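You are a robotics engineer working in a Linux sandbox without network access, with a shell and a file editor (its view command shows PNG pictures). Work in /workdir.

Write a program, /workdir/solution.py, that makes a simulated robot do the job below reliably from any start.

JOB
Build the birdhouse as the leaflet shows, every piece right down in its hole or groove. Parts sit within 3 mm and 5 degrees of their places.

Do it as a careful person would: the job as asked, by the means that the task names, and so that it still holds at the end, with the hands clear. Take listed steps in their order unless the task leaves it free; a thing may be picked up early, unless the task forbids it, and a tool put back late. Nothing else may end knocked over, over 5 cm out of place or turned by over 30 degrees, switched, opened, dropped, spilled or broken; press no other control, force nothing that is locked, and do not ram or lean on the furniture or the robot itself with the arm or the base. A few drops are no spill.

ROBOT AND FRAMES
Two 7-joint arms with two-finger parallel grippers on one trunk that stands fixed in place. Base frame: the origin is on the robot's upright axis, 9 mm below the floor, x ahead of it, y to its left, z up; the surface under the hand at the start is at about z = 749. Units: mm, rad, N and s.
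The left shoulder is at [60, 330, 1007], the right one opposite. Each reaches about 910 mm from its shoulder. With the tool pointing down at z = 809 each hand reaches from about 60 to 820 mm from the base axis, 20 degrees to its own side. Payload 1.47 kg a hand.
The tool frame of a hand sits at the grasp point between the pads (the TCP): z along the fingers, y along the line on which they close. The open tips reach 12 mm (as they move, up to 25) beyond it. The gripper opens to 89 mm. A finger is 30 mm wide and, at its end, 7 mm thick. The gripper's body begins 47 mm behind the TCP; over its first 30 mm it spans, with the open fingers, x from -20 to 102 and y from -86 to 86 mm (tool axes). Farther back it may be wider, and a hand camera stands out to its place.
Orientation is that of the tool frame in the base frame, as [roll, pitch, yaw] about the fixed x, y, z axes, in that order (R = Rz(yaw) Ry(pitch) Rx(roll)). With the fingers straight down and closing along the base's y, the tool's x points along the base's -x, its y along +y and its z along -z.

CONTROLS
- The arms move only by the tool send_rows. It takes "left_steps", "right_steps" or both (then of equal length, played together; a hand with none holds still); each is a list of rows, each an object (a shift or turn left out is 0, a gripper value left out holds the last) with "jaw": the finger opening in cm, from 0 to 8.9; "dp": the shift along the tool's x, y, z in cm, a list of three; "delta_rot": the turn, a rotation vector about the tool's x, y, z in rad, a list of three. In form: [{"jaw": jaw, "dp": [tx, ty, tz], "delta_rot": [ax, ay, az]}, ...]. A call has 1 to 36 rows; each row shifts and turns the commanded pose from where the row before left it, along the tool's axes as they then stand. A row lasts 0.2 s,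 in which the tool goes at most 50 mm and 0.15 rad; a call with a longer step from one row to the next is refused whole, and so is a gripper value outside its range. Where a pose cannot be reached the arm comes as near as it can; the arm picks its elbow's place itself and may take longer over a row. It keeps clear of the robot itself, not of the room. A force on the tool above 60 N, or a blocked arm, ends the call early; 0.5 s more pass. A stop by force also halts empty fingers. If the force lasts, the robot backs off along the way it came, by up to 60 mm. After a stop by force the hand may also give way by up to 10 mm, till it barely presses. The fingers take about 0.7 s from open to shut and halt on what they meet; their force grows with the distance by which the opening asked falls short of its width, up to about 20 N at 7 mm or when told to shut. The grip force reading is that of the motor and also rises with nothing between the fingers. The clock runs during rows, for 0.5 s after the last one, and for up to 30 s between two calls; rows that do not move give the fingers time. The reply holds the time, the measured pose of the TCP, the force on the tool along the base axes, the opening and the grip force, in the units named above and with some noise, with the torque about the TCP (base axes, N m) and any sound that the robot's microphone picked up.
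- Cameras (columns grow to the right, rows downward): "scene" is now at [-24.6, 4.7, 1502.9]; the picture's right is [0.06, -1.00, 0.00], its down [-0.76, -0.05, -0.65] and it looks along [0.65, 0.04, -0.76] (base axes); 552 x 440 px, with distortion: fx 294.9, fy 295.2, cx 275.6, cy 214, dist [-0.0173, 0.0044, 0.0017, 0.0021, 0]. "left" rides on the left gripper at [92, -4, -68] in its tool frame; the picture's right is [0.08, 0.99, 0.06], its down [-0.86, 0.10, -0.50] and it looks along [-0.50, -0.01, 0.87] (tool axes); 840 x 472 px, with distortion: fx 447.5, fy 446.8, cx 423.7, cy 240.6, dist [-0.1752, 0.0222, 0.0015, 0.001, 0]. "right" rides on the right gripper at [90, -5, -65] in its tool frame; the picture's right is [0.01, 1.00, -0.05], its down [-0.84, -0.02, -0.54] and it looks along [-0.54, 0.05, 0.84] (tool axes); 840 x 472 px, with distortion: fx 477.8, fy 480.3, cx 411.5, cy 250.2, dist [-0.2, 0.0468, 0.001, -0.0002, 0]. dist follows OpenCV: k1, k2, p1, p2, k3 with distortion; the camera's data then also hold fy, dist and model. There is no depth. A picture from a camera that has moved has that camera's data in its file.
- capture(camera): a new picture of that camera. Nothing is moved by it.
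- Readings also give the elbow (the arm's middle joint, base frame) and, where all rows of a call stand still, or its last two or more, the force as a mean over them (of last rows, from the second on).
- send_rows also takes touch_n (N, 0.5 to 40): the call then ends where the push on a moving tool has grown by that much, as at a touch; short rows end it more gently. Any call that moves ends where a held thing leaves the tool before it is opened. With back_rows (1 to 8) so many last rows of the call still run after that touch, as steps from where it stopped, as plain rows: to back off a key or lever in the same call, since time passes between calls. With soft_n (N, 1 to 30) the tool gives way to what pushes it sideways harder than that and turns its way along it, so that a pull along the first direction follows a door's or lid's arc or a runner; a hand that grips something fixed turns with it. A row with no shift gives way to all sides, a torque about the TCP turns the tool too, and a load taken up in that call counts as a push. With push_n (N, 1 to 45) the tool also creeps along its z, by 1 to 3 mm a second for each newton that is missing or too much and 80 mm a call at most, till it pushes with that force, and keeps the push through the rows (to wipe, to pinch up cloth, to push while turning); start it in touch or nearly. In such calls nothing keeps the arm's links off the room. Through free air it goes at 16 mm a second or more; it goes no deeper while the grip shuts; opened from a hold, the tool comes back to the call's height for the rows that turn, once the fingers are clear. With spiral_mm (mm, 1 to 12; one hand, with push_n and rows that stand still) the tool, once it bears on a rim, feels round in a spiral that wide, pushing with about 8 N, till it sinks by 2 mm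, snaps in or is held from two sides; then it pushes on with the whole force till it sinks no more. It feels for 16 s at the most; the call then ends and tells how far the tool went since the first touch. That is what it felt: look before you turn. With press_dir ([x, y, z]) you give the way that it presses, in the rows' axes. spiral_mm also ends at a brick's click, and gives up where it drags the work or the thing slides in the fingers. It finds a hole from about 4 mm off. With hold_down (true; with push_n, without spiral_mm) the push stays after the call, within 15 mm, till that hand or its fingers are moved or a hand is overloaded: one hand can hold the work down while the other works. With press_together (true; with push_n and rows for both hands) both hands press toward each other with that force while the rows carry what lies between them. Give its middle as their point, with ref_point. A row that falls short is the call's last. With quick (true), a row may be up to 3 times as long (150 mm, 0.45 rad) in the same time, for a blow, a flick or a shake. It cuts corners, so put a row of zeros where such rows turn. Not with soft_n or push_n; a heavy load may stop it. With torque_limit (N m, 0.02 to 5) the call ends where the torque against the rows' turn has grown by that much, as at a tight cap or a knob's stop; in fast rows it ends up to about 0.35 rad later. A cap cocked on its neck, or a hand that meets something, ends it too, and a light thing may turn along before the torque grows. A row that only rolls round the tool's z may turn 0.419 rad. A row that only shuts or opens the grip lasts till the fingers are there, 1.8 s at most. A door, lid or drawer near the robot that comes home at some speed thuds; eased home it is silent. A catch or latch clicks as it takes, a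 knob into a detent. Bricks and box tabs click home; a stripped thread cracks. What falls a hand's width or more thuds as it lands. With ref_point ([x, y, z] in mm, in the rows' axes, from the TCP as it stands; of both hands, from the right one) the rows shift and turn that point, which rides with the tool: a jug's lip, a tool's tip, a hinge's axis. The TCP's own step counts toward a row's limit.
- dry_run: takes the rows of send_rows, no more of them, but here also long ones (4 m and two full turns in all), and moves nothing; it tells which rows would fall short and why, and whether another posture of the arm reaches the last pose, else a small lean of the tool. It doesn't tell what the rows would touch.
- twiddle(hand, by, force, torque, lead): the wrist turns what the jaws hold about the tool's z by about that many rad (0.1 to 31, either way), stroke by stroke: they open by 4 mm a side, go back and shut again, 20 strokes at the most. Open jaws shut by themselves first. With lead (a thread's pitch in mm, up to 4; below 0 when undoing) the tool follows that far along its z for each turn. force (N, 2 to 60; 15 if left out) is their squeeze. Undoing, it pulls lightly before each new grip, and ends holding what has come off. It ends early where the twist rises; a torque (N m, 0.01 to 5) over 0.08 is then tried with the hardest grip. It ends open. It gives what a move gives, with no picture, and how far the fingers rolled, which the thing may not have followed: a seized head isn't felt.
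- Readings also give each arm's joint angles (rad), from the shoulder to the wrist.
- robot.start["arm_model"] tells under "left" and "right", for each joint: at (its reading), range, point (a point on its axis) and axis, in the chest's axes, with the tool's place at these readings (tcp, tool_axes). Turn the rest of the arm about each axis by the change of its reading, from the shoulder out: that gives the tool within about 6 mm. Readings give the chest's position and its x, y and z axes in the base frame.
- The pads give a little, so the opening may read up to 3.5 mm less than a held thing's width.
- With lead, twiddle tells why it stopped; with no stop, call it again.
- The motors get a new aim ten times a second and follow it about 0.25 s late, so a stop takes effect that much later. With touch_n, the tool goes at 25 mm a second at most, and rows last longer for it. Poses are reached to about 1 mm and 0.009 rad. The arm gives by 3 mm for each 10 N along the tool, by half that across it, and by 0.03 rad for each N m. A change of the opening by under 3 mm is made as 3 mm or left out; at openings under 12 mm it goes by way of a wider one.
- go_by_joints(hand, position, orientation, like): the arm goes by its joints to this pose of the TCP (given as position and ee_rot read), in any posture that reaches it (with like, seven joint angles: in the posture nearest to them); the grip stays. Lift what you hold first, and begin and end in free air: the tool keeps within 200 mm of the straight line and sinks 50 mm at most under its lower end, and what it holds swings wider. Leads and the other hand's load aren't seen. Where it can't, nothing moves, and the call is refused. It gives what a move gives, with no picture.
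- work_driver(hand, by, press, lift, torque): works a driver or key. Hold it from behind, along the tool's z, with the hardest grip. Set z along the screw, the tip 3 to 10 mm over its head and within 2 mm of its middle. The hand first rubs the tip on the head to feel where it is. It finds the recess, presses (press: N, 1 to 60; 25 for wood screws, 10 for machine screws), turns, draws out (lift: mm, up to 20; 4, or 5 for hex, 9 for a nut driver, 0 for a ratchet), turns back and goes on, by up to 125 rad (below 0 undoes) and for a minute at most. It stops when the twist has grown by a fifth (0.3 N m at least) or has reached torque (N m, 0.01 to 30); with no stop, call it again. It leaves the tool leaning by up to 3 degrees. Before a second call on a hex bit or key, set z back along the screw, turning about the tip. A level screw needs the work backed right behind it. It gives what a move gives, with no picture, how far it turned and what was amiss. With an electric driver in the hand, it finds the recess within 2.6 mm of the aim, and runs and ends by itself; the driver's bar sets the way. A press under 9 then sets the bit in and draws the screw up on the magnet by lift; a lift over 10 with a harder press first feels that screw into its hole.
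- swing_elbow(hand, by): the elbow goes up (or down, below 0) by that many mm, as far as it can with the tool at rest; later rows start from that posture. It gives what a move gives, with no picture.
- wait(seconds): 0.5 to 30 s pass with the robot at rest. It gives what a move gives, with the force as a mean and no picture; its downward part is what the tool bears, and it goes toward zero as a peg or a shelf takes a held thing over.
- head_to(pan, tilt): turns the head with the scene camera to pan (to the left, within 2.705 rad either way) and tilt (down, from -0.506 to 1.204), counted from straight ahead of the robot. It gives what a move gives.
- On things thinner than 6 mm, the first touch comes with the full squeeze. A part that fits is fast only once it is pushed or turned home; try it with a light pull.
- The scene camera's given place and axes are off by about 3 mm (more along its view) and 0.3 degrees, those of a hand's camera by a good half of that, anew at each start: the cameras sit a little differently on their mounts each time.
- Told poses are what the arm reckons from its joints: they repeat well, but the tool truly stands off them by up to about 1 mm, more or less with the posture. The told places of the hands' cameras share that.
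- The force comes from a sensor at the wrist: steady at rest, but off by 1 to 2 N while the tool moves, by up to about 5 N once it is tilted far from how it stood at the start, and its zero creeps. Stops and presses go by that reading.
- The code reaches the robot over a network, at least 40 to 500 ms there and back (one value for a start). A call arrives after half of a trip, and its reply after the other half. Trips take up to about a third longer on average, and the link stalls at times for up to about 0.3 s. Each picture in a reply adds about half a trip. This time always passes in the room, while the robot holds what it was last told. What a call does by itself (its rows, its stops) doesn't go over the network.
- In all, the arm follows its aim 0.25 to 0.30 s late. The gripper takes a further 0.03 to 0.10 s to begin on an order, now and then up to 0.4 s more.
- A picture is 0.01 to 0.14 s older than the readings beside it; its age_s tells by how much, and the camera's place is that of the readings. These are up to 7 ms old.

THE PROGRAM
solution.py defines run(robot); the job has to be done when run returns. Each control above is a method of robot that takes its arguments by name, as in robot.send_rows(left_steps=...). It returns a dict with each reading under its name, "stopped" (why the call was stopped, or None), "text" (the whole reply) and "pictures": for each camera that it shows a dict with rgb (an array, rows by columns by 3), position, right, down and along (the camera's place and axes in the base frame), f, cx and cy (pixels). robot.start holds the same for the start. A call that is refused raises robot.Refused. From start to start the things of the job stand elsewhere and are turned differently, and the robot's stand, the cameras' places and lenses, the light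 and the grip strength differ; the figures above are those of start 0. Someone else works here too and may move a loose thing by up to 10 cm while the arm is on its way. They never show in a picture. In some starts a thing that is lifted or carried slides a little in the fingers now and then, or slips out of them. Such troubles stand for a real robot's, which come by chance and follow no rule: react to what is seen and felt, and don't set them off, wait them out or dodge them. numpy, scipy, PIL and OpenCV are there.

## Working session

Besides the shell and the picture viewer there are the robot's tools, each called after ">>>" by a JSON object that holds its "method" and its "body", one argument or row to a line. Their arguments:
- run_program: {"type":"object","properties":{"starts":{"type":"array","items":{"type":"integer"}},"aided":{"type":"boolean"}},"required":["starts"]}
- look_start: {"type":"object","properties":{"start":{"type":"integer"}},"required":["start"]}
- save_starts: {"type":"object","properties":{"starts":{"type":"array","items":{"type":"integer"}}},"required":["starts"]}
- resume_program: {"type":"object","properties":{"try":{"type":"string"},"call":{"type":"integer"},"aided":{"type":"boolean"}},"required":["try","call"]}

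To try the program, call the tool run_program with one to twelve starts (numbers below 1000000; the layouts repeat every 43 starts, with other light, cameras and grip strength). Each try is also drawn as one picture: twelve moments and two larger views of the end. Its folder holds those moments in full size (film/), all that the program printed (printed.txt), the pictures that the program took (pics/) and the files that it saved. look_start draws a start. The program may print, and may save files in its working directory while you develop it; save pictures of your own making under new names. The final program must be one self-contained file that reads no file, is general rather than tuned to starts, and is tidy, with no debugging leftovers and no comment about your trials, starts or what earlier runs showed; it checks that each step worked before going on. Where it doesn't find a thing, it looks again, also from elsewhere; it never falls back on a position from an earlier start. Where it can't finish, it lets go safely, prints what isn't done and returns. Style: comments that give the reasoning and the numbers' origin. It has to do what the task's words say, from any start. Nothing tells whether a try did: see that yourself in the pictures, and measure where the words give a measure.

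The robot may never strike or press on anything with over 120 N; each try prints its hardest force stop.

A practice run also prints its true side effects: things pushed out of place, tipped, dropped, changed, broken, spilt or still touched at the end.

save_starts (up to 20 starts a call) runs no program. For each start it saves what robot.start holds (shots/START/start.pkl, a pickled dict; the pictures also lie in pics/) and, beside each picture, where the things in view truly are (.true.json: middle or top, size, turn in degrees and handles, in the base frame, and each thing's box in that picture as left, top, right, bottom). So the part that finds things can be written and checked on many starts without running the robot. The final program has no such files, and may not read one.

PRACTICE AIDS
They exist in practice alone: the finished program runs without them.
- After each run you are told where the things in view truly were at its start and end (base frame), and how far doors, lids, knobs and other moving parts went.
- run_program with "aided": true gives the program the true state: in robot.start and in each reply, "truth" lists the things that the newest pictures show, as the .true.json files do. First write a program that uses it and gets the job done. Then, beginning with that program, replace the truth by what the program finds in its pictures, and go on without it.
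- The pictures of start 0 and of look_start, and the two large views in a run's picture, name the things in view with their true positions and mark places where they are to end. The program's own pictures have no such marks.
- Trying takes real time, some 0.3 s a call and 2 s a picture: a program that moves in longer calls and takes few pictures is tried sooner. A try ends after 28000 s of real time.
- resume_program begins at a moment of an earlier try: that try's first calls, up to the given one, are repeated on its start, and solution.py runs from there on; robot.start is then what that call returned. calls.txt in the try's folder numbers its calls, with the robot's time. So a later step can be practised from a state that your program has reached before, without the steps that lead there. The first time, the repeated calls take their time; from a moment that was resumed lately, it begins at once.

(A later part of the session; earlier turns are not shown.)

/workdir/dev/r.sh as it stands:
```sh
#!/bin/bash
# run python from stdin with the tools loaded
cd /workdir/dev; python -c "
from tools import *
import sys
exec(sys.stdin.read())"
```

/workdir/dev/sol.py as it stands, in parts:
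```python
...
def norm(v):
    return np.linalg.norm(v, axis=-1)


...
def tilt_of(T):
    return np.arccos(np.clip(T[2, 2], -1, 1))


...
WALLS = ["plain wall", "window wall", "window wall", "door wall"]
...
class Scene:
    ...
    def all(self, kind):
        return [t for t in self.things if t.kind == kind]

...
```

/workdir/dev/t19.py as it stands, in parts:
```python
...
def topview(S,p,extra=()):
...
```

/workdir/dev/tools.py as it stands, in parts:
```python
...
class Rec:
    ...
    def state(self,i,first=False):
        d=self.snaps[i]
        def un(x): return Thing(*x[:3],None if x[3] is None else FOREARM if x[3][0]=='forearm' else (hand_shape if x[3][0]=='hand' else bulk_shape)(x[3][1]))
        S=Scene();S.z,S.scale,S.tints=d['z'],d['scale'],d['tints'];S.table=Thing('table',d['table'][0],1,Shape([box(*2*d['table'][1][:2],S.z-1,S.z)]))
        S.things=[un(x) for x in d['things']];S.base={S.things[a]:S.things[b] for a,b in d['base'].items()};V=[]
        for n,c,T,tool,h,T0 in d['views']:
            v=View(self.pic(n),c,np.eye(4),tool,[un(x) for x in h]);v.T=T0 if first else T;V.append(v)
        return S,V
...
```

```bash
cd /workdir/dev; ./r.sh <<'EOF'
from t19 import topview
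ims=[]
for s,name in ((164,'post'),(166,'perch'),(165,'block'),(160,'perch')):
    r=Rec(s,'042');n0=[i for i,l in enumerate(r.log) if 'DROP' in l][0];seen=[];print(s,n0,r.log[n0])
    for c in r.calls:
        if c[0]=='capture':
            for t in c[2].get('truth',[]):
                if name in t['name'] and all(norm(np.array(t['centre'])-o)>12 for o in seen):
                    seen.append(np.array(t['centre']))
                    if c[3]>=n0: print('  ',c[3],t['name'],t['centre'],r.log[c[3]-1][:60])
    ks=[k for k,d in enumerate(r.snaps) if d['tag']=='refind' and k>20]
    for k in (ks[1],ks[-1])[:2*(s!=160)]:
        r.snaps[k]['views']=[];S,_=r.state(k);p=[t for t in S.things if t.kind in WALLS and t not in S.base][0];ims.append(topview(S,p));print('  snap',k,tilt_of(p.T))
cv2.imwrite('a.png',np.vstack([np.hstack(ims[i::2]) for i in (0,1)])[...,::-1])
EOF
```

```text
164 114    DROP window wall 6 14
  snap 59 1.308040263776382
  snap 249 1.5592437573759768
166 130    DROP window wall 31 32
   151 yellow perch [545.0, 179.0, 15.0]    FIND window wall [520.35 101.78 880.08] #68
  snap 65 0.8917477610804609
  snap 257 1.555377867723238
165 96    DROP plain wall 5 28
   115 wall block [628.0, 436.0, 759.0]    TRUTH MOVED wall block [ -5. 122.   0.]
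   153 wall block [677.0, 428.0, 759.0]    TRUTH MOVED wall block [49. -8.  0.] #82
  snap 53 1.5641226482431088
  snap 90 1.55817297891175
160 194    DROP perch 12 16
   198 yellow perch [538.0, 199.0, 768.0]    FIND perch [539.98 201.4  929.18] #78
```

View /workdir/dev/a.png

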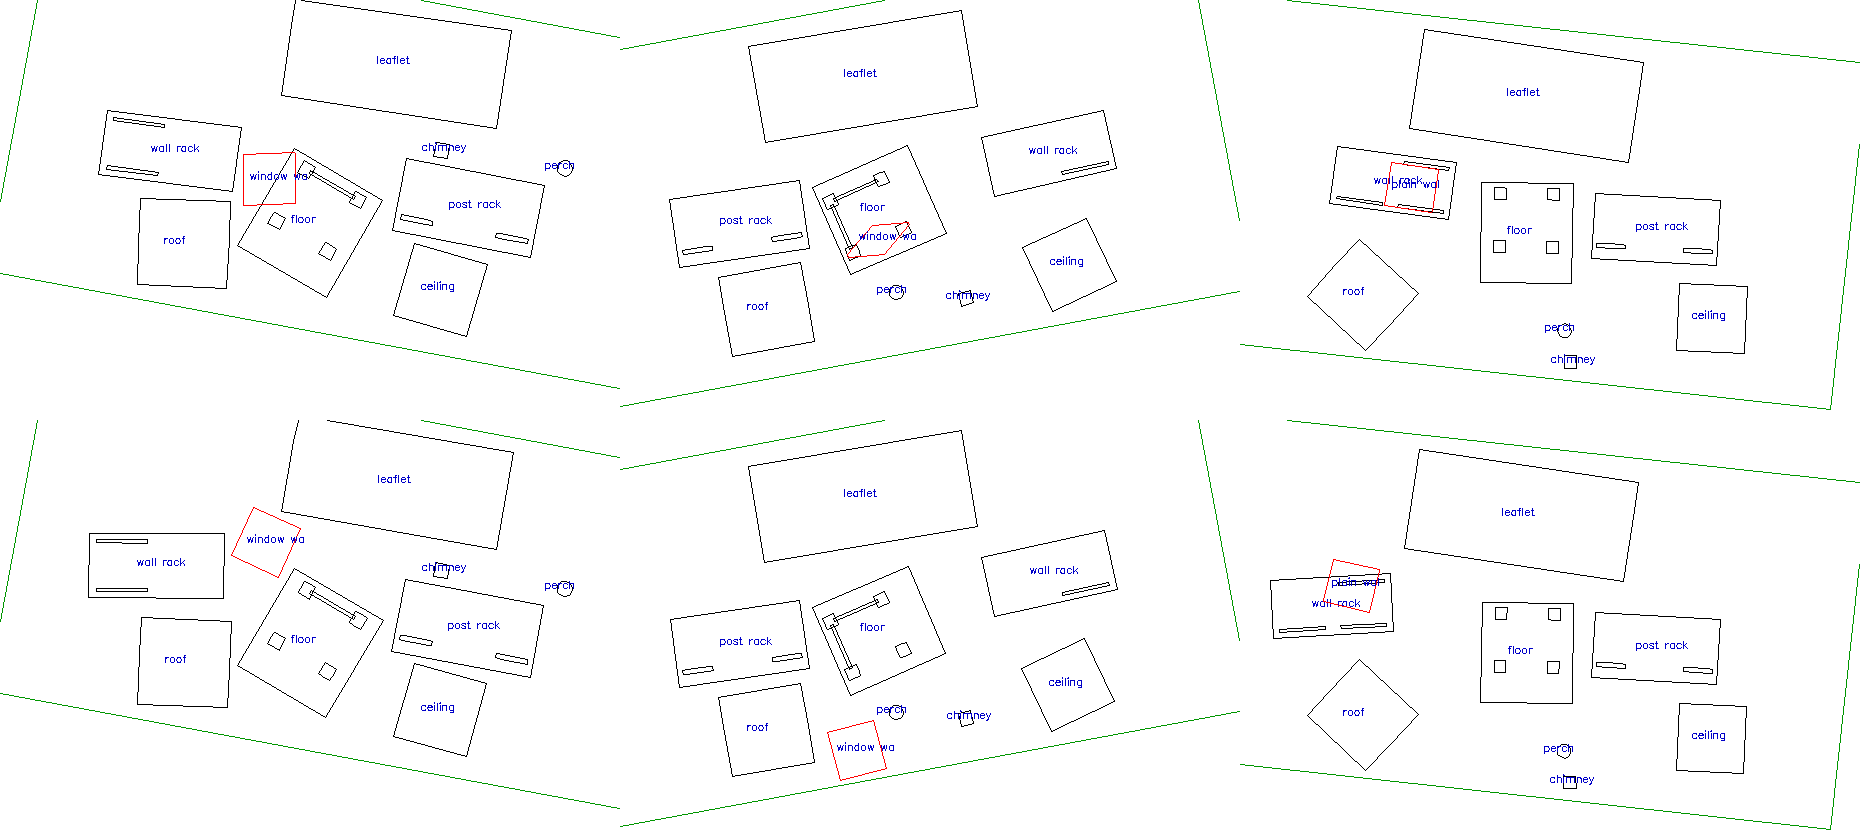

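```bash
cd /workdir/dev; ls; cat build.sh; wc -l src/*; cat src/65_strokes.py
```

```text
a.png
b.png
base0.py
build.sh
c.png
capm.py
col.npy
common.py
debug_tail.py
drop_tail.py
e1.py
e2.py
e3.py
e4.py
e5.py
e6.py
e7.py
ed.py
falls016.pkl
fit0.pkl
fit1.pkl
fit19.pkl
fit2.pkl
fit3.pkl
fit30.pkl
fit4.pkl
fit5.pkl
fit6.pkl
fit7.pkl
fit8.pkl
fit9.pkl
lg.sh
m0.png
m1.png
meas.py
mkres.py
mont.py
o0.txt
o1.txt
prof
r.sh
resume.pkl
resume_tail.py
scene0.pkl
scene1.pkl
scene19.pkl
scene2.pkl
scene3.pkl
scene30.pkl
scene4.pkl
scene5.pkl
scene6.pkl
scene7.pkl
scene8.pkl
scene9.pkl
sol.py
src
src_012
src_014
src_016
src_028
src_036
src_040
src_042
t1.py
t10.py
t11.py
t12.py
t13.py
t14.py
t15.py
t16.py
t17.py
t18.py
t19.py
t2.py
t20.py
t21.py
t22.py
t23.py
t3.py
t4.py
t5.py
t6.py
t7.py
t8.py
t9.py
tools.py
#!/bin/bash
# sol.py = sources + debug tail (for offline tools); "dbg" installs that; "go" installs the clean program
cd /workdir/dev
cat src/*.py debug_tail.py > sol.py
[ "$1" = "dbg" ] && cp sol.py /workdir/solution.py
[ "$1" = "go" ] && cat $(ls src/*.py | grep -v 05_debug) | grep -vE '^\s*(if .*: )?(debug|snap)\(' > /workdir/solution.py
[ "$1" = "drop" ] && cat sol.py drop_tail.py > /workdir/solution.py
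[ "$1" = "exp" ] && cat sol.py resume_tail.py $2 > /workdir/solution.py
exit 0
    13 src/05_debug.py
    87 src/10_frames.py
   288 src/20_shapes.py
   265 src/30_views.py
   211 src/40_search.py
   299 src/50_scene.py
   339 src/60_plans.py
   220 src/65_strokes.py
   125 src/70_rig.py
   618 src/80_job.py
  2465 total
# ----------------------------------------------------------------------------------------------
# Planning for a fallen piece that no grip suits: it is slid clear under the fingertips. A flat
# wall is too wide for the jaws; it is slid up to a block's side and tipped up against it.
# ----------------------------------------------------------------------------------------------

# The tool's poses, the jaws' opening meanwhile, the pose in which the piece should end, and
# whether it is tipped or slid.
Stroke = namedtuple("Stroke", "hand tools opening outcome tips")
NO_STROKE = (np.inf, None)
BLOCKS = ("floor", "post rack", "wall rack")
RUN_UP = 9  # mm between a wall and its block, and the finger and the wall, before the tipping


def height_map(things, points):
    """The height of the things over each of the points, or else its own."""
    flat = points.reshape(-1, 3)
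    eye, heights = flat.mean(0) + 1e5 * Z, flat[:, 2].copy()
    for thing in things:
        near = norm((flat - thing.middle)[:, :2]) < thing.radius
        entries = thing.shape.entries(thing.local(eye), thing.local(flat[near])).min(1)
        heights[near] = np.maximum(heights[near], eye[2] - 1e5 * entries)
    return heights.reshape(points.shape[:-1])


def pressings(spot, heading, opening):
    """Tool poses with the fingertips on a spot: (cost, pose)."""
    leans = [0 * Y] + [lean * axis for axis in ((Y,) if opening else (X, Y))
                       for lean in (0.3, -0.3, 0.6, -0.6)]
    for k, lean in itertools.product(range(8), leans):
        R = attitude(0 * Z, heading + k * np.pi / 4) @ rot(lean)
        corners = hand_shape(opening).corners @ R.T
        lowest = corners[corners[:, 2] < corners[:, 2].min() + 0.1].mean(0)
        yield 3 * norm(lean), pose(spot - lowest, R)


def best_stroke(scene, piece, options, shunned=()):
    """Of the options, each a cost and a stroke on the piece, the one that the arm does best."""
    def closeness(stroke):
        bodies = [body for T in stroke.tools[:-1:2] + stroke.tools[-1:]
                  for body in arm_bodies(stroke.hand, shifted(T, 4 * Z), stroke.opening)]
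        if any(body.gap(thing, 25) < 25 for body in bodies for thing in shunned):
            return np.inf
        return crowding(scene, bodies, scene.besides([piece]), 3, 4)

    return next(cheapest([(cost + max(strain(s.hand, shifted(T, 20 * Z))
                                      for T in s.tools[:-1:5] + s.tools[-1:]), s)
                          for cost, s in options], closeness), NO_STROKE)


def steadying(scene, piece, stroke):
    """How the other hand can rest on the block that a stroke would shove along, or None."""
    before, after = piece, piece.at(stroke.outcome)
    shunned = [before, after] + [body for T in stroke.tools[::3]
                                 for body in arm_bodies(stroke.hand, T, stroke.opening)]
    for block in map(scene.one, BLOCKS):
        if block.gap(after if stroke.tips else before, 3) < 3:
            spots = block.world([(block.shape.high - (16, 16, 0)) * (x, y, 1)
                                 for x in np.linspace(-1, 1, 5) for y in (-1, 0, 1)])
            options = [(cost + norm(spot - block.middle) / 100,
                        Stroke(OTHER[stroke.hand], [T], 0, block.T, False))
                       for spot in spots for cost, T in pressings(spot, 0, 0)]
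            return best_stroke(scene, block, options, shunned)[1]
    return None


class Slides:
    """A lattice of turns and shifts of a lying piece, with the cost of the best way to each."""
    # The fingertips can turn it only while it slides: by 0.01 rad for each mm.
    STEP, TURNS, SPAN = 8, 72, 36

    def __init__(self, scene, piece):
        self.scene, self.piece = scene, piece
        foot, half = np.r_[piece.middle[:2], scene.z], self.SPAN * self.STEP + 160
        grid = plane_grid(foot - half, foot + half, scene.z, 2)
        heights = np.where(scene.inland(grid) > -25, height_map(scene.besides([piece]), grid), 1e4)
        self.top = height_map([piece], grid[norm(grid - foot) < 8]).max()

        @lru_cache(None)
        def distances(z):
            inside, outside = (cv2.distanceTransform(side.astype(np.uint8), cv2.DIST_L2, 5)
                               for side in (heights > z, heights <= z))
            return 2 * (outside - inside)

        def room(offset, z):
            """At each shift, how far a point so far off the middle is from anything over z."""
            u, v = np.round(offset[:2] / 2).astype(int) + 80
            return distances(2 * round(z / 2))[u::4, v::4][:2 * self.SPAN + 1, :2 * self.SPAN + 1]

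        rim = piece.world(piece.shape.edge_samples()[0][::9])
        turned = [(rim - foot) @ self.move((k, 0, 0))[:3, :3].T for k in range(self.TURNS)]
        self.room, self.room_below = (
            np.array([np.min([room(p, scene.z + 3 + aloft * max(p[2], 0)) for p in points], 0)
                      for points in turned]) for aloft in (1, 0))
        self.room_above = room(0 * Z, self.top + 45)  # where the gripper's body begins
        toll = 0.3 * np.exp(-np.maximum(self.room, -20) / 2) + np.exp(2 - self.room_above / 10)
        turn, i, j = np.mgrid[-1:2, -1:2, -1:2]
        self.steps = np.where(i | j, 0.05 * np.hypot(i, j) + 0.03 * np.abs(turn), 1e9)
        self.costs, before = np.full(toll.shape, 1e9), None
        self.costs[0, self.SPAN, self.SPAN] = 0
        toll[:, 0] = toll[:, :, 0] = 1e9  # only the turns go round
        toll[toll > 100] = 1e9
        while not np.array_equal(self.costs, before):
            before = self.costs
            nearest = ndimage.grey_erosion(before, structure=-self.steps, mode="wrap")
            self.costs = np.minimum(before, nearest + toll)
        self.costs[self.costs >= 1e9] = np.inf

    def move(self, node):
        shift = self.STEP * (np.array(node[1:]) - self.SPAN)
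        turned = level(*self.piece.middle + np.r_[shift, 0], 2 * np.pi * node[0] / self.TURNS)
        return turned @ pose(-self.piece.middle)

    def node(self, middle, turn):
        i, j = np.round((middle - self.piece.middle)[:2] / self.STEP).astype(int) + self.SPAN
        inside = 0 <= min(i, j) <= max(i, j) <= 2 * self.SPAN
        return (round(turn / (2 * np.pi) * self.TURNS) % self.TURNS, i * inside, j * inside)

    def stroke(self, node):
        """The best stroke toward a node. It ends early if the piece slides off something."""
        way = [node]
        while self.costs[way[-1]] > 0:
            around = (np.argwhere(self.steps) - 1 + way[-1]) % self.costs.shape
            way.append(tuple(around[(self.costs[tuple(around.T)] + self.steps.ravel()).argmin()]))
        way.reverse()
        if len(way) < 2 or min(self.room[n] for n in way) < min(self.room[way[0]], 0) - 2:
            return NO_STROKE
        piece, options = self.piece, []
        if self.room_below[way[0]] < -4:
            way = way[:1 + np.argmax([self.room_below[n] > 8 or n == node for n in way])]
        moves, spot = [self.move(n) for n in way], np.r_[piece.middle[:2], self.top]
        for opening in (50, 0):  # set apart, the fingertips turn it better
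            for cost, T in pressings(spot, azimuth(piece.T[:3, 2]), opening):
                both = spot + np.outer((-1, 1), T[:3, 1]) * (opening / 2 + 8)
                if not opening or np.abs(piece.distance(both)).max() < 5:
                    tools, outcome = [M @ T for M in moves], moves[-1] @ piece.T
                    options += [(cost + (not opening), Stroke(hand, tools, opening, outcome, False))
                                for hand in SIDE]
        return best_stroke(self.scene, piece, options)

    def into_the_open(self):
        """The best stroke to a place where a hand has more room."""
        free = np.minimum(self.room_below, self.room_above - 50)
        shifts = self.STEP * (np.moveaxis(np.indices(free.shape[1:]), 0, -1) - self.SPAN)
        far = np.min([norm(shifts + (self.piece.middle - shoulder(hand))[:2]) for hand in SIDE], 0)
        costs = self.costs + 60 / np.clip(free, 0.1, 40) + np.exp((far - 680) / 50)
        costs[(free < 2) | (norm(shifts) < 20)] = np.inf
        options = []
        for _ in range(12):
            node = np.unravel_index(costs.argmin(), costs.shape)
            options.append((costs[node], node))
            costs[:, norm(shifts - shifts[node[1:]]) < 40] = np.inf
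        for _, node in cheapest(options, lambda node: self.stroke(node)[0]):
            return self.stroke(node)[1]
        return None


def hinges(block, z):
    """Frames along the foot of a block's sides, x pointing into it: (cost, frame). The block
    resists a push best in the middle of a side."""
    for k in range(4):
        depth, length = np.roll(block.scale * block.shape.high[:2], k)
        T = level(*block.T[:2, 3], z, azimuth(block.T[:3, 0]) + k * np.pi / 2)
        for y in np.arange(20 - length, length - 20, 12):
            yield 5 * (y / length) ** 2, T @ pose((-depth, y, 0))


def tipping(scene, wall, hinge, edge):
    """The stroke that pushes a flat wall up to a hinge and tips it upright. edge is the direction,
    in the wall's frame, of the edge that it will stand on."""
    length, thickness = wall.scale * np.abs([edge, Y]) @ (wall.shape.high - wall.shape.low)
    up = np.sign(wall.T[2, 1]) * Y
    flat = (pose((-length / 2, 0, thickness / 2), np.array([edge, np.cross(up, edge), up]))
            @ pose(-wall.scale * wall.shape.middle))
    # Its foot backs away from the block by its thickness as it turns.
    moves = [hinge @ pose(-thickness * np.sin(a) * X, rot(a * Y))
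             for a in np.radians(np.arange(0, 91, 10))]
    if scene.clearance([wall.at(M @ flat) for M in moves[::3]], scene.besides([wall]), 0) < -1:
        return NO_STROKE
    # The block slides at a few N, so up to 50 degrees the wall is held only while it is pushed on.
    moves = [shifted(M, 9.5 * min(i / 5, 1) ** 0.7 * hinge[:3, 0]) for i, M in enumerate(moves)]
    # Only rubber grips the edge well enough: the tool leans, so that the pad of its rear finger
    # leads, aimed 3 mm into the wall. It ends upright, or its tip would squirt the wall away.
    leans, opening, options = [0.3] * 7 + [0.22, 0.14, 0.06, 0], 20, []
    points = [apply(M, (3 - length, 0, 2.2)) for M in [hinge @ pose(-3.5 * RUN_UP * X)] + moves]
    points[-1] += 3 * hinge[:3, 0]  # the edge creeps so far under the finger meanwhile
    for side, hand in itertools.product((1, -1), SIDE):
        corner = (0, -side * opening / 2, finger_reach(opening))
        turns = [hinge[:3, :3] @ attitude(-lean * Y, side * np.pi / 2) for lean in leans]
        tools = [pose(p - R @ corner, R) for p, R in zip(points, turns)]
        options.append((0, Stroke(hand, tools, opening, moves[-1] @ flat, True)))
    return best_stroke(scene, wall, options)


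def raising(slides):
    """The next stroke to stand a wall up: on its foot if it may be, else on a side."""
    scene, wall, options = slides.scene, slides.piece, []
    edges = [(0, -Z), (4, X), (4, -X)] + [(0, Z)] * (wall.kind == "plain wall")
    for block in map(scene.one, BLOCKS):
        for (cost, hinge), (extra, edge) in itertools.product(hinges(block, scene.z), edges):
            middle = apply(hinge, -(wall.scale * wall.shape.middle[2] + RUN_UP) * X + 3 * Z)
            turn = wrap(azimuth(hinge[:3, 0]) - azimuth(wall.T[:3, :3] @ edge))
            off, node = (wall.middle - middle) @ hinge[:3, :3], slides.node(middle, turn)
            if (np.abs([*off, turn]) < (RUN_UP + 1, 9, 3, 0.3)).all():  # it lies there already
                node, hinge = None, hinge @ pose(off[1] * Y)
            options.append((cost + extra + (3 + slides.costs[node] if node else 0),
                            (node, hinge, edge)))

    def strokes():
        for cost, (node, hinge, edge) in cheapest(options, lambda option: 0):
            more, stroke = tipping(scene, wall, hinge, edge)
            if stroke and not steadying(scene, wall, stroke):
                cost += 2.5
            if node and stroke:
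                cost, (more, stroke) = cost + more, slides.stroke(node)
            if stroke:
                yield cost + more, stroke

    return min(itertools.islice(strokes(), 8), key=lambda option: option[0], default=NO_STROKE)[1]
```

```bash
cd /workdir/dev; cat src/70_rig.py src/80_job.py | head -420
```

```text
# ----------------------------------------------------------------------------------------------
# The robot's controls
# ----------------------------------------------------------------------------------------------


def rows_through(start, poses, step, turn=0.14):
    """Rows that lead from start through the poses, none longer than step (mm) or turn."""
    rows = []
    for T in poses:
        D = inv(start) @ T
        count = int(max(norm(D[:3, 3]) / step, norm(rotvec(D)) / turn)) + 1
        each = rotvec(D) / count
        rows += [{"dp": (rot(-k * each) @ D[:3, 3] / count / 10).tolist(),
                  "delta_rot": each.tolist()} for k in range(count)]
        start = T
    return rows


class Rig:
    def __init__(self, robot):
        self.robot, self.reading = robot, robot.start
        self.mounts = {camera: pose() for camera in ("scene", *SIDE)}  # corrections, once measured
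        self.lenses = {}  # each hand's camera in its tool frame

    def tool(self, hand):
        return pose(self.reading[hand + "_position"],
                    Rotation.from_euler("xyz", self.reading[hand + "_ee_rot"]).as_matrix())

    def opening(self, hand):
        return float(np.clip(self.reading[hand + "_opening"], 0, 89))

    def bodies(self, hand):
        return arm_bodies(hand, self.tool(hand), self.opening(hand))

    def look(self, camera):
        picture = self.robot.capture(camera=camera)["pictures"][camera]
        screens = [body for hand in SIDE if hand != camera for body in self.bodies(hand)]
        if camera == "scene":
            return View(picture, camera, self.mounts[camera], None, screens)
        tool = self.tool(camera)
        screens.append(Thing("hand", tool, shape=hand_shape(round(self.opening(camera)))))
        view = View(picture, camera, self.mounts[camera], tool, screens)
        self.lenses[camera] = inv(tool) @ view.T
        return view

    def send(self, hand, rows, **options):
        """Play the rows, and one to settle; returns why they were stopped, or None."""
        rows = rows + [{}]
        for i in range(0, len(rows), 36):
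            self.reading = self.robot.send_rows(**{hand + "_steps": rows[i:i + 36]}, **options)
            if self.reading["stopped"]:
                break
        return self.reading["stopped"]

    def move(self, hand, poses, step, **options):
        return self.send(hand, rows_through(self.tool(hand), poses, step), **options)

    def jaws(self, hand, opening):
        if abs(opening - self.opening(hand)) > 1:
            self.send(hand, [{"jaw": min(opening, 89) / 10}])

    def force(self, hand):
        return np.array(self.reading[hand + "_contact_force"])

    def press(self, hand, rows, force, **options):
        """Play the rows while the tool presses straight down with the force."""
        down = self.tool(hand)[:3, :3].T @ -Z
        return self.send(hand, rows, push_n=force, press_dir=down.tolist(), **options)

    def reaches(self, hand, poses):
        """Whether the arm could go through these poses."""
        rows = rows_through(self.tool(hand), poses[::-(len(poses) // 34 + 1)][::-1], 2000, 4)
        try:
            text = self.robot.dry_run(**{hand + "_steps": rows})["text"]
        except self.robot.Refused:  # too long to be tried: the planner's own model has to do
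            return True
        if "fall short" in text: debug("dry", text[:400])
        return "fall short" not in text

    def go_by_joints(self, hand, T, outer):
        """Go to a pose with the elbow straight up, and the last four joints near outer."""
        to = wrist(hand, T) - shoulder(hand)
        spread = corner_angle(UPPER_ARM, norm(to), LOWER_ARM)
        pitch = np.arccos(unit(to)[2]) - spread - ELBOW_OFF
        self.reading = self.robot.go_by_joints(
            hand=hand, position=T[:3, 3].tolist(),
            orientation=Rotation.from_matrix(T[:3, :3]).as_euler("xyz").tolist(),
            like=[float(q) for q in (-SIDE[hand] * azimuth(to), pitch, 0, *outer)])

    def reset_posture(self, hand):
        self.go_by_joints(hand, home(hand), (2.2, 0, 1.55, 0))

    def turned_over(self, hand):
        """Whether the wrist has bent through to its other side, where the hand can't roll far."""
        return self.reading[hand + "_joint angles"][5] < 0

    def unwind(self, hand):
        """In rows, joints 1 and 3 wind up against each other till one is at its end: undo that."""
        joints = self.reading[hand + "_joint angles"]
        if abs(joints[2]) > 0.35:
            with contextlib.suppress(self.robot.Refused):
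                self.go_by_joints(hand, self.tool(hand), joints[3:])
            if abs(joints[2]) > 0.8 or abs(self.reading[hand + "_joint angles"][2]) > 0.2: debug("   unwound", np.array(joints), np.array(self.reading[hand + "_joint angles"]))


def in_steps(tool, now, wanted):
    """The pose of the tool that brings its load from now nearest to wanted.

    The arm moves in whole steps of 1 mm and half a degree about the base axes. A step of tilt
    shifts the load's foot by less than 1 mm, so the best mix of the two is taken."""
    step, tcp = np.radians(0.5), tool[:3, 3]
    turn = rotvec(wanted @ inv(now))
    choices = []
    for up in itertools.product((0, 1), repeat=3):
        made = (np.floor(turn / step) + up) * step
        shift = wanted[:3, 3] - tcp - rot(made) @ (now[:3, 3] - tcp)
        miss = np.r_[(shift - shift.round())[:2], (made - turn) * (45, 45, 60)]
        choices.append((norm(miss), pose(tcp + shift.round(), rot(made) @ tool[:3, :3])))
    return min(choices, key=lambda choice: choice[0])[1]


def home(hand):
    return pose((340, 410 * SIDE[hand], 1100), attitude(0 * Z, 0))


# ----------------------------------------------------------------------------------------------
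# The job
# ----------------------------------------------------------------------------------------------

POST_TOP = FLOOR_TOP + 100
# The leaflet's steps 2 to 9 (step 1 is the floor itself). For each piece: how far it goes down
# from where it first meets the house, and each place of its foot on the floor (x, y, z, turn).
STEPS = {
    "post": (13, [(*at, FLOOR_TOP - 13, 0) for at in POST_HOLES]),
    "plain wall": (100, [(0, HOUSE_Y + POST_AT, FLOOR_TOP, 0)]),
    "window wall": (100, [(x, HOUSE_Y, FLOOR_TOP, np.pi / 2) for x in (POST_AT, -POST_AT)]),
    "door wall": (100, [(0, HOUSE_Y - POST_AT, FLOOR_TOP, 0)]),
    "perch": (HOLE_DEPTH, [(*PERCH_HOLE, FLOOR_TOP - HOLE_DEPTH, 0)]),
    "fence": (HOLE_DEPTH, [(*at, FLOOR_TOP - HOLE_DEPTH, 0) for at in FENCE_SLOTS]),
    "ceiling": (8, [(0, HOUSE_Y, POST_TOP, 0)]),
    "roof": (24, [(0, HOUSE_Y, POST_TOP + 9, 0)]),
    "chimney": (12, [(0, HOUSE_Y, POST_TOP + 9 + 88 - 12, 0)]),
}

# Places of the TCP (x, y to its own side, z, lean forward) whose views cover what the arms reach.
SURVEYS = [[(360, 330, 1150, 0.52), (630, 330, 1130, 0.6), (590, 100, 1130, 0.6),
            (390, 100, 1150, 0.55)],
           [(300, 200, 1080, 0.3), (450, 400, 1060, 0.45), (720, 280, 1080, 0.5),
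            (520, 60, 1050, 0.4)]]
TOUCH = 6  # N: well above the 2 N that the sensor is off while the tool moves
LIGHT = 3  # N: the least touch that is felt surely, in slow rows
RUB = 4  # N: the least pressure on a fallen piece that the arm's 1 mm steps never undo
PUSH = 12  # N: enough for a chamfer to bend the arm by half a millimetre, and half the pads' hold
DOWN = 3.5  # mm: a piece measured lower than this is in; on a rim it is at least 7 mm too high
AWKWARD = 7  # from this cost on, two easy moves may be better than the direct one
ROUNDS = 20  # so many moves and tries for each piece


def likeliest(piece, poses, views, others, freedom, expected):
    """Fit the piece from each pose: (support, pose) of the best. Where little of it is in sight,
    the support tends to that of a right pose if these are expected, else to that of a wrong one."""
    results = [(0.0, piece.T)]
    for T in poses:
        copy = piece.at(T)
        fit([copy], views, others, [freedom(copy)] + [Rounding(copy, v) for v in views], 10, 6)
        share, amount = edge_support([copy], views, others)
        results.append((np.average([share, PLAIN if expected else 0.25], weights=[amount, 20]),
                        copy.T))
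    return max(results, key=lambda result: result[0])


class Builder:
    def __init__(self, robot):
        self.robot, self.rig, self.scene = robot, Rig(robot), Scene()
        self.load = None  # the piece that is in a hand
        self.taken = self.grip = None  # the grip on it, as it was taken and as last seen
        self.seats = {}  # for each piece that is built in, its place in the floor's frame
        self.failures = Counter()  # the failed tries with each style of grip, in this step

    # Moving

    def loaded(self, hand):
        return self.load is not None and self.grip.hand == hand

    def mind_load(self):
        if self.load:
            piece, hand = self.load, self.grip.hand
            piece.T = self.rig.tool(hand) @ inv(self.grip.T)
            if self.rig.opening(hand) < 2:
                self.load = None
                raise Lost(piece, "slipped out of the fingers")

    def move(self, hand, poses, step=45, **options):
        stopped = self.rig.move(hand, poses, step, **options)
        if stopped and "as was asked" not in stopped: debug("   stopped", stopped)
        self.mind_load()
        return stopped

    def obstacles(self, hand):
        return self.scene.besides([self.load] * self.loaded(hand)) + self.rig.bodies(OTHER[hand])

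    def route(self, hand, end):
        def bodies_at(T):
            load = [self.load.at(T @ inv(self.grip.T))] if self.loaded(hand) else []
            return arm_bodies(hand, T, self.rig.opening(hand)) + load

        return route(self.scene, hand, self.rig.tool(hand), end, bodies_at, self.obstacles(hand))

    def cross(self, hand, poses):
        """Go through poses in free air."""
        stopped = self.move(hand, poses)
        off = inv(poses[-1]) @ self.rig.tool(hand)
        if norm(off[:3, 3]) > 4 or norm(rotvec(off)) > 0.04: debug("   travel off", hand, off[:3, 3], rotvec(off), poses[-1][:3, 3], self.rig.reading[hand + "_joint angles"])
        self.rig.unwind(hand)
        self.mind_load()
        if stopped or norm(off[:3, 3]) > 15 or norm(rotvec(off)) > 0.15:
            raise Trouble(f"the {hand} arm didn't get where it was sent")

    def descend(self, hand, poses):
        """Go down through the poses by feel; back up and False if something is in the way."""
        start = self.rig.tool(hand)
        if not self.rig.reaches(hand, poses):
            raise Trouble(f"the {hand} arm doesn't reach so far")
        if not self.move(hand, poses, 10, touch_n=TOUCH):
            return True
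        debug("   TOUCHED at", self.rig.tool(hand)[:3, 3], "for", poses[-1][:3, 3])
        passed = [T for T in poses if T[2, 3] > self.rig.tool(hand)[2, 3]]
        self.move(hand, passed[::-1] + [start], 15)
        return False

    def travel(self, hand, end):
        """Go up, across and down to a pose; False if something was felt on the way down."""
        lack, across, down = self.route(hand, end)
        if lack > 0.5: debug("   route lacks", lack)
        if lack > 15 and not self.loaded(OTHER[hand]):
            _, aside, rest = self.route(OTHER[hand], home(OTHER[hand]))
            self.cross(OTHER[hand], aside + rest)
            _, across, down = self.route(hand, end)
        self.cross(hand, across)
        return not down or self.descend(hand, down)

    def right_wrists(self):
        for hand in filter(self.rig.turned_over, SIDE):
            tool = self.rig.tool(hand)
            self.move(hand, [within_reach(hand, shifted(tool, (home(hand) - tool)[2, 3] * Z))])
            with contextlib.suppress(self.robot.Refused):
                self.rig.reset_posture(hand)
            debug("   righted", hand, self.rig.reading[hand + "_joint angles"])
            self.mind_load()

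    # Looking

    def sweep(self, places):
        views = []
        for hand in SIDE:
            if not self.loaded(hand):
                for x, y, z, lean in places:
                    self.cross(hand, [pose((x, y * SIDE[hand], z), attitude(-lean * Y, 0))])
                    views.append(self.rig.look(hand))
                self.cross(hand, [home(hand)])
        return views + [self.rig.look("scene")]

    def watch_from(self, hand, point, liking, keep_free=()):
        """Bring the hand to a good vantage on the point; tells whether there was one."""
        now, things = self.rig.tool(hand), self.obstacles(hand) + list(keep_free)
        found = vantages(self.scene, hand, now, self.rig.lenses[hand], point, things, liking)
        for _, T in itertools.islice(found, 10):
            if T is not now:
                lack, across, down = self.route(hand, T)
                if lack > 10 or not self.rig.reaches(hand, across + down):
                    debug("   vantage refused", lack)
                    continue
                self.cross(hand, across)
                self.move(hand, down)
            self.rig.jaws(hand, 89)
            return True
        return False

    def views_round(self, hand, point, count, earlier=()):
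        """Views of a point, each turned as far as may be from the others; the hand ends at home."""
        views = []

        def alike(camera):
            turns = [norm(rotvec(inv(v.T) @ camera)) + norm(v.T[:3, 2] - camera[:3, 2])
                     for v in (*earlier, *views)]
            return 1.5 * (np.pi + 2 - min(turns, default=0))

        while len(views) < count and self.watch_from(hand, point, alike):
            views.append(self.rig.look(hand))
        self.travel(hand, home(hand))
        return views

    def survey(self):
        rig, scene = self.rig, self.scene
        for hand in SIDE:
            rig.reset_posture(hand)
        rig.reading = self.robot.head_to(pan=0, tilt=0.9)
        views = self.sweep(SURVEYS[0])
        scene.find_table(views)
        if scene.find_missing(views, (PLAIN + SURE) / 2):
            rig.mounts = settle_mounts(views)
            views += self.sweep(SURVEYS[1])
            for kind in scene.find_missing(views, SURE):
                raise Stuck(f"the {kind} isn't to be seen")
        rig.mounts = settle_mounts(views)
        # Views with the cameras turned other ways tell their errors from the things' places.
        for hand in SIDE:
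            views += self.views_round(hand, scene.one("floor").middle + 80 * SIDE[hand] * Y, 3,
                                      [v for v in views if v.camera == hand])
        for _ in range(3):
            scene.calibrate(views)
            rig.mounts = settle_mounts(views)
        for kind in ("perch", "chimney"):  # these may be in their rack, or anywhere else
            goal = scene.one("floor").seat(*STEPS[kind][1][0])
            piece = Thing(kind, goal, scene.scale)
            self.find(piece, goal, views)
            scene.things.append(piece)
        snap("survey", scene, views)

    def post_observer(self, grip, target, source=None):
        """The working hand's camera can't tell well how the piece sits between the pads, so the
        other hand watches from the side, along the line on which the fingers close."""
        piece, goal, hand = target.piece, target.T, OTHER[grip.hand]
        heights = (0, target.sink + HOVER, target.sink + HOVER + 60)
        needed = [body for T in (shifted(goal, up * Z) for up in heights)
                  for body in grip.bodies(T, OPEN_TO_TAKE) + [piece.at(T)]]
        if source:
            needed += grip.bodies(source.T, 0) + grip.bodies(shifted(source.T, 120 * Z), 0)
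        screens = self.scene.besides([piece])
        marks = piece.at(shifted(goal, target.sink * Z)).world(piece.shape.surface_samples(60)[0])
        marks = marks[marks[:, 2] <= np.median(marks[:, 2])]

        def liking(camera):
            sideways = abs(camera[:3, 2] @ (goal @ grip.T)[:3, 1])
            return 2.5 * (1 - sideways) ** 2 + 4 * hidden(camera[:3, 3], marks, screens).mean()

        if not self.watch_from(hand, piece.at(goal).middle + 0.4 * target.sink * Z, liking, needed):
            debug("   no vantage")
            self.travel(hand, home(hand))

    def find(self, thing, goal, views=None):
        """Look for a thing in the views, or round where it was last; then on all the table; and
        each time more closely where it seems to be."""
        debug("   FIND", thing.kind, thing.middle)
        spot = thing.middle
        for closely, enough in zip((views is None, True, False, True), (0.5, 0.46, 0.46, SURE)):
            spot = np.r_[spot[:2], self.scene.z + 40]
            if views is None:
                views = []
                for hand in SIDE:
                    self.travel(hand, home(hand))
                for hand in SIDE:
                    if closely and not self.loaded(hand):
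                        views += self.views_round(hand, spot, 3 if self.load else 2, views)
                views += [self.rig.look("scene")] if closely else self.sweep(sum(SURVEYS, []))
            near = (spot, 220) if closely else None
            found, spot = self.scene.locate(thing, views, near, goal, enough)
            if found:
                return
            views = None
        raise Stuck(f"the {thing.kind} isn't to be seen")

    def carriers(self, stand):
        """The built-in pieces that a piece touches at the stand, and where in the floor's frame."""
        rim = stand.piece.at(stand.seat).world(stand.piece.shape.edge_samples()[0])
        near = {t: rim[t.at(seat).distance(rim) < 2] for t, seat in self.seats.items()
                if self.scene.base[t] is stand.base}
        return {t: points for t, points in near.items() if len(points)}

    def aim(self, stand):
        """The stand's pose, as the pieces that carry it have shifted in their 0.5 mm of play."""
        carriers = self.carriers(stand)
        if not carriers:
            return stand.T
        drawn = apply(stand.base.T, np.vstack(list(carriers.values())))
        seen = np.vstack([apply(t.T @ inv(self.seats[t]), p) for t, p in carriers.items()])
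        return level_move(drawn, seen) @ stand.T

    def seen_in_fingers(self, views, lowest):
        """The load's pose: as it was taken, unless the views clearly show that it has slid."""
        piece, tool, others = self.load, views[0].tool, self.scene.besides([self.load])

        def best(poses, expected):
            # Flat pads leave it free only to shift in their plane and to swing about their normal.
            shift, swing = (0.8, 0.02) if expected else (2, 0.05)
            spread = (shift, 0.5, shift, 0.008, swing, 0.01)
            poses = [T for T in poses if piece.at(T).corners[:, 2].min() > lowest - 7]
            return likeliest(piece, poses, views, others, lambda t: Freedom([t], tool, spread),
                             expected)

        def slid(downs, swings):
            return [shifted(tool @ pose(R=rot(swing * Y)) @ inv(self.taken.T), -down * Z)
                    for down in downs for swing in swings]

        as_taken = tool @ inv(self.taken.T)
        kept = best([as_taken] + [piece.T] * int(apart(piece, as_taken) > 4), True)
        moved = best(slid(range(-14, 48, 4), [0]), False)
        if max(kept[0], moved[0]) < 0.5:
            swings = (0.12, -0.12, 0.25, -0.25, 0.4, -0.4)
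            moved = best(slid(range(0, 32, 6), swings) + [moved[1]], False)
        debug("   in fingers", kept[0], moved[0], "SLID" * int(moved[0] > kept[0] + CLEARLY))
        return moved[1] if moved[0] > kept[0] + CLEARLY else kept[1]

    def measure(self, stand):
        """See how the load sits in the fingers, and where the things are that it goes on."""
        scene, piece, hand = self.scene, self.load, self.grip.hand
        views = [self.rig.look(hand), self.rig.look(OTHER[hand])]
        if stand.base is not scene.table:
            group = scene.group(stand.base)
            before = carried(group, group[0].T)
            # All is reckoned against the working hand, so the other has the errors of both.
            freedoms = [Freedom(views[1:], views[1].tool, (0.8, 0.8, 0.8, 0.0015, 0.0015, 0.0015)),
                        on_table(group, 2, 0.015, 1)]
            fit(group, views, scene.things, freedoms, 12, 6)
            freedoms += [on_table([t], 0.4, 0.4 / t.shape.high[0]) for t in self.carriers(stand)]
            fit(group, views, scene.things, freedoms, 5)
            share = edge_support(group, views, scene.things)[0]
            debug("   base", share, group[0].middle - before[0].middle)
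            if share < SURE:
                snap("lost", scene, views)
```

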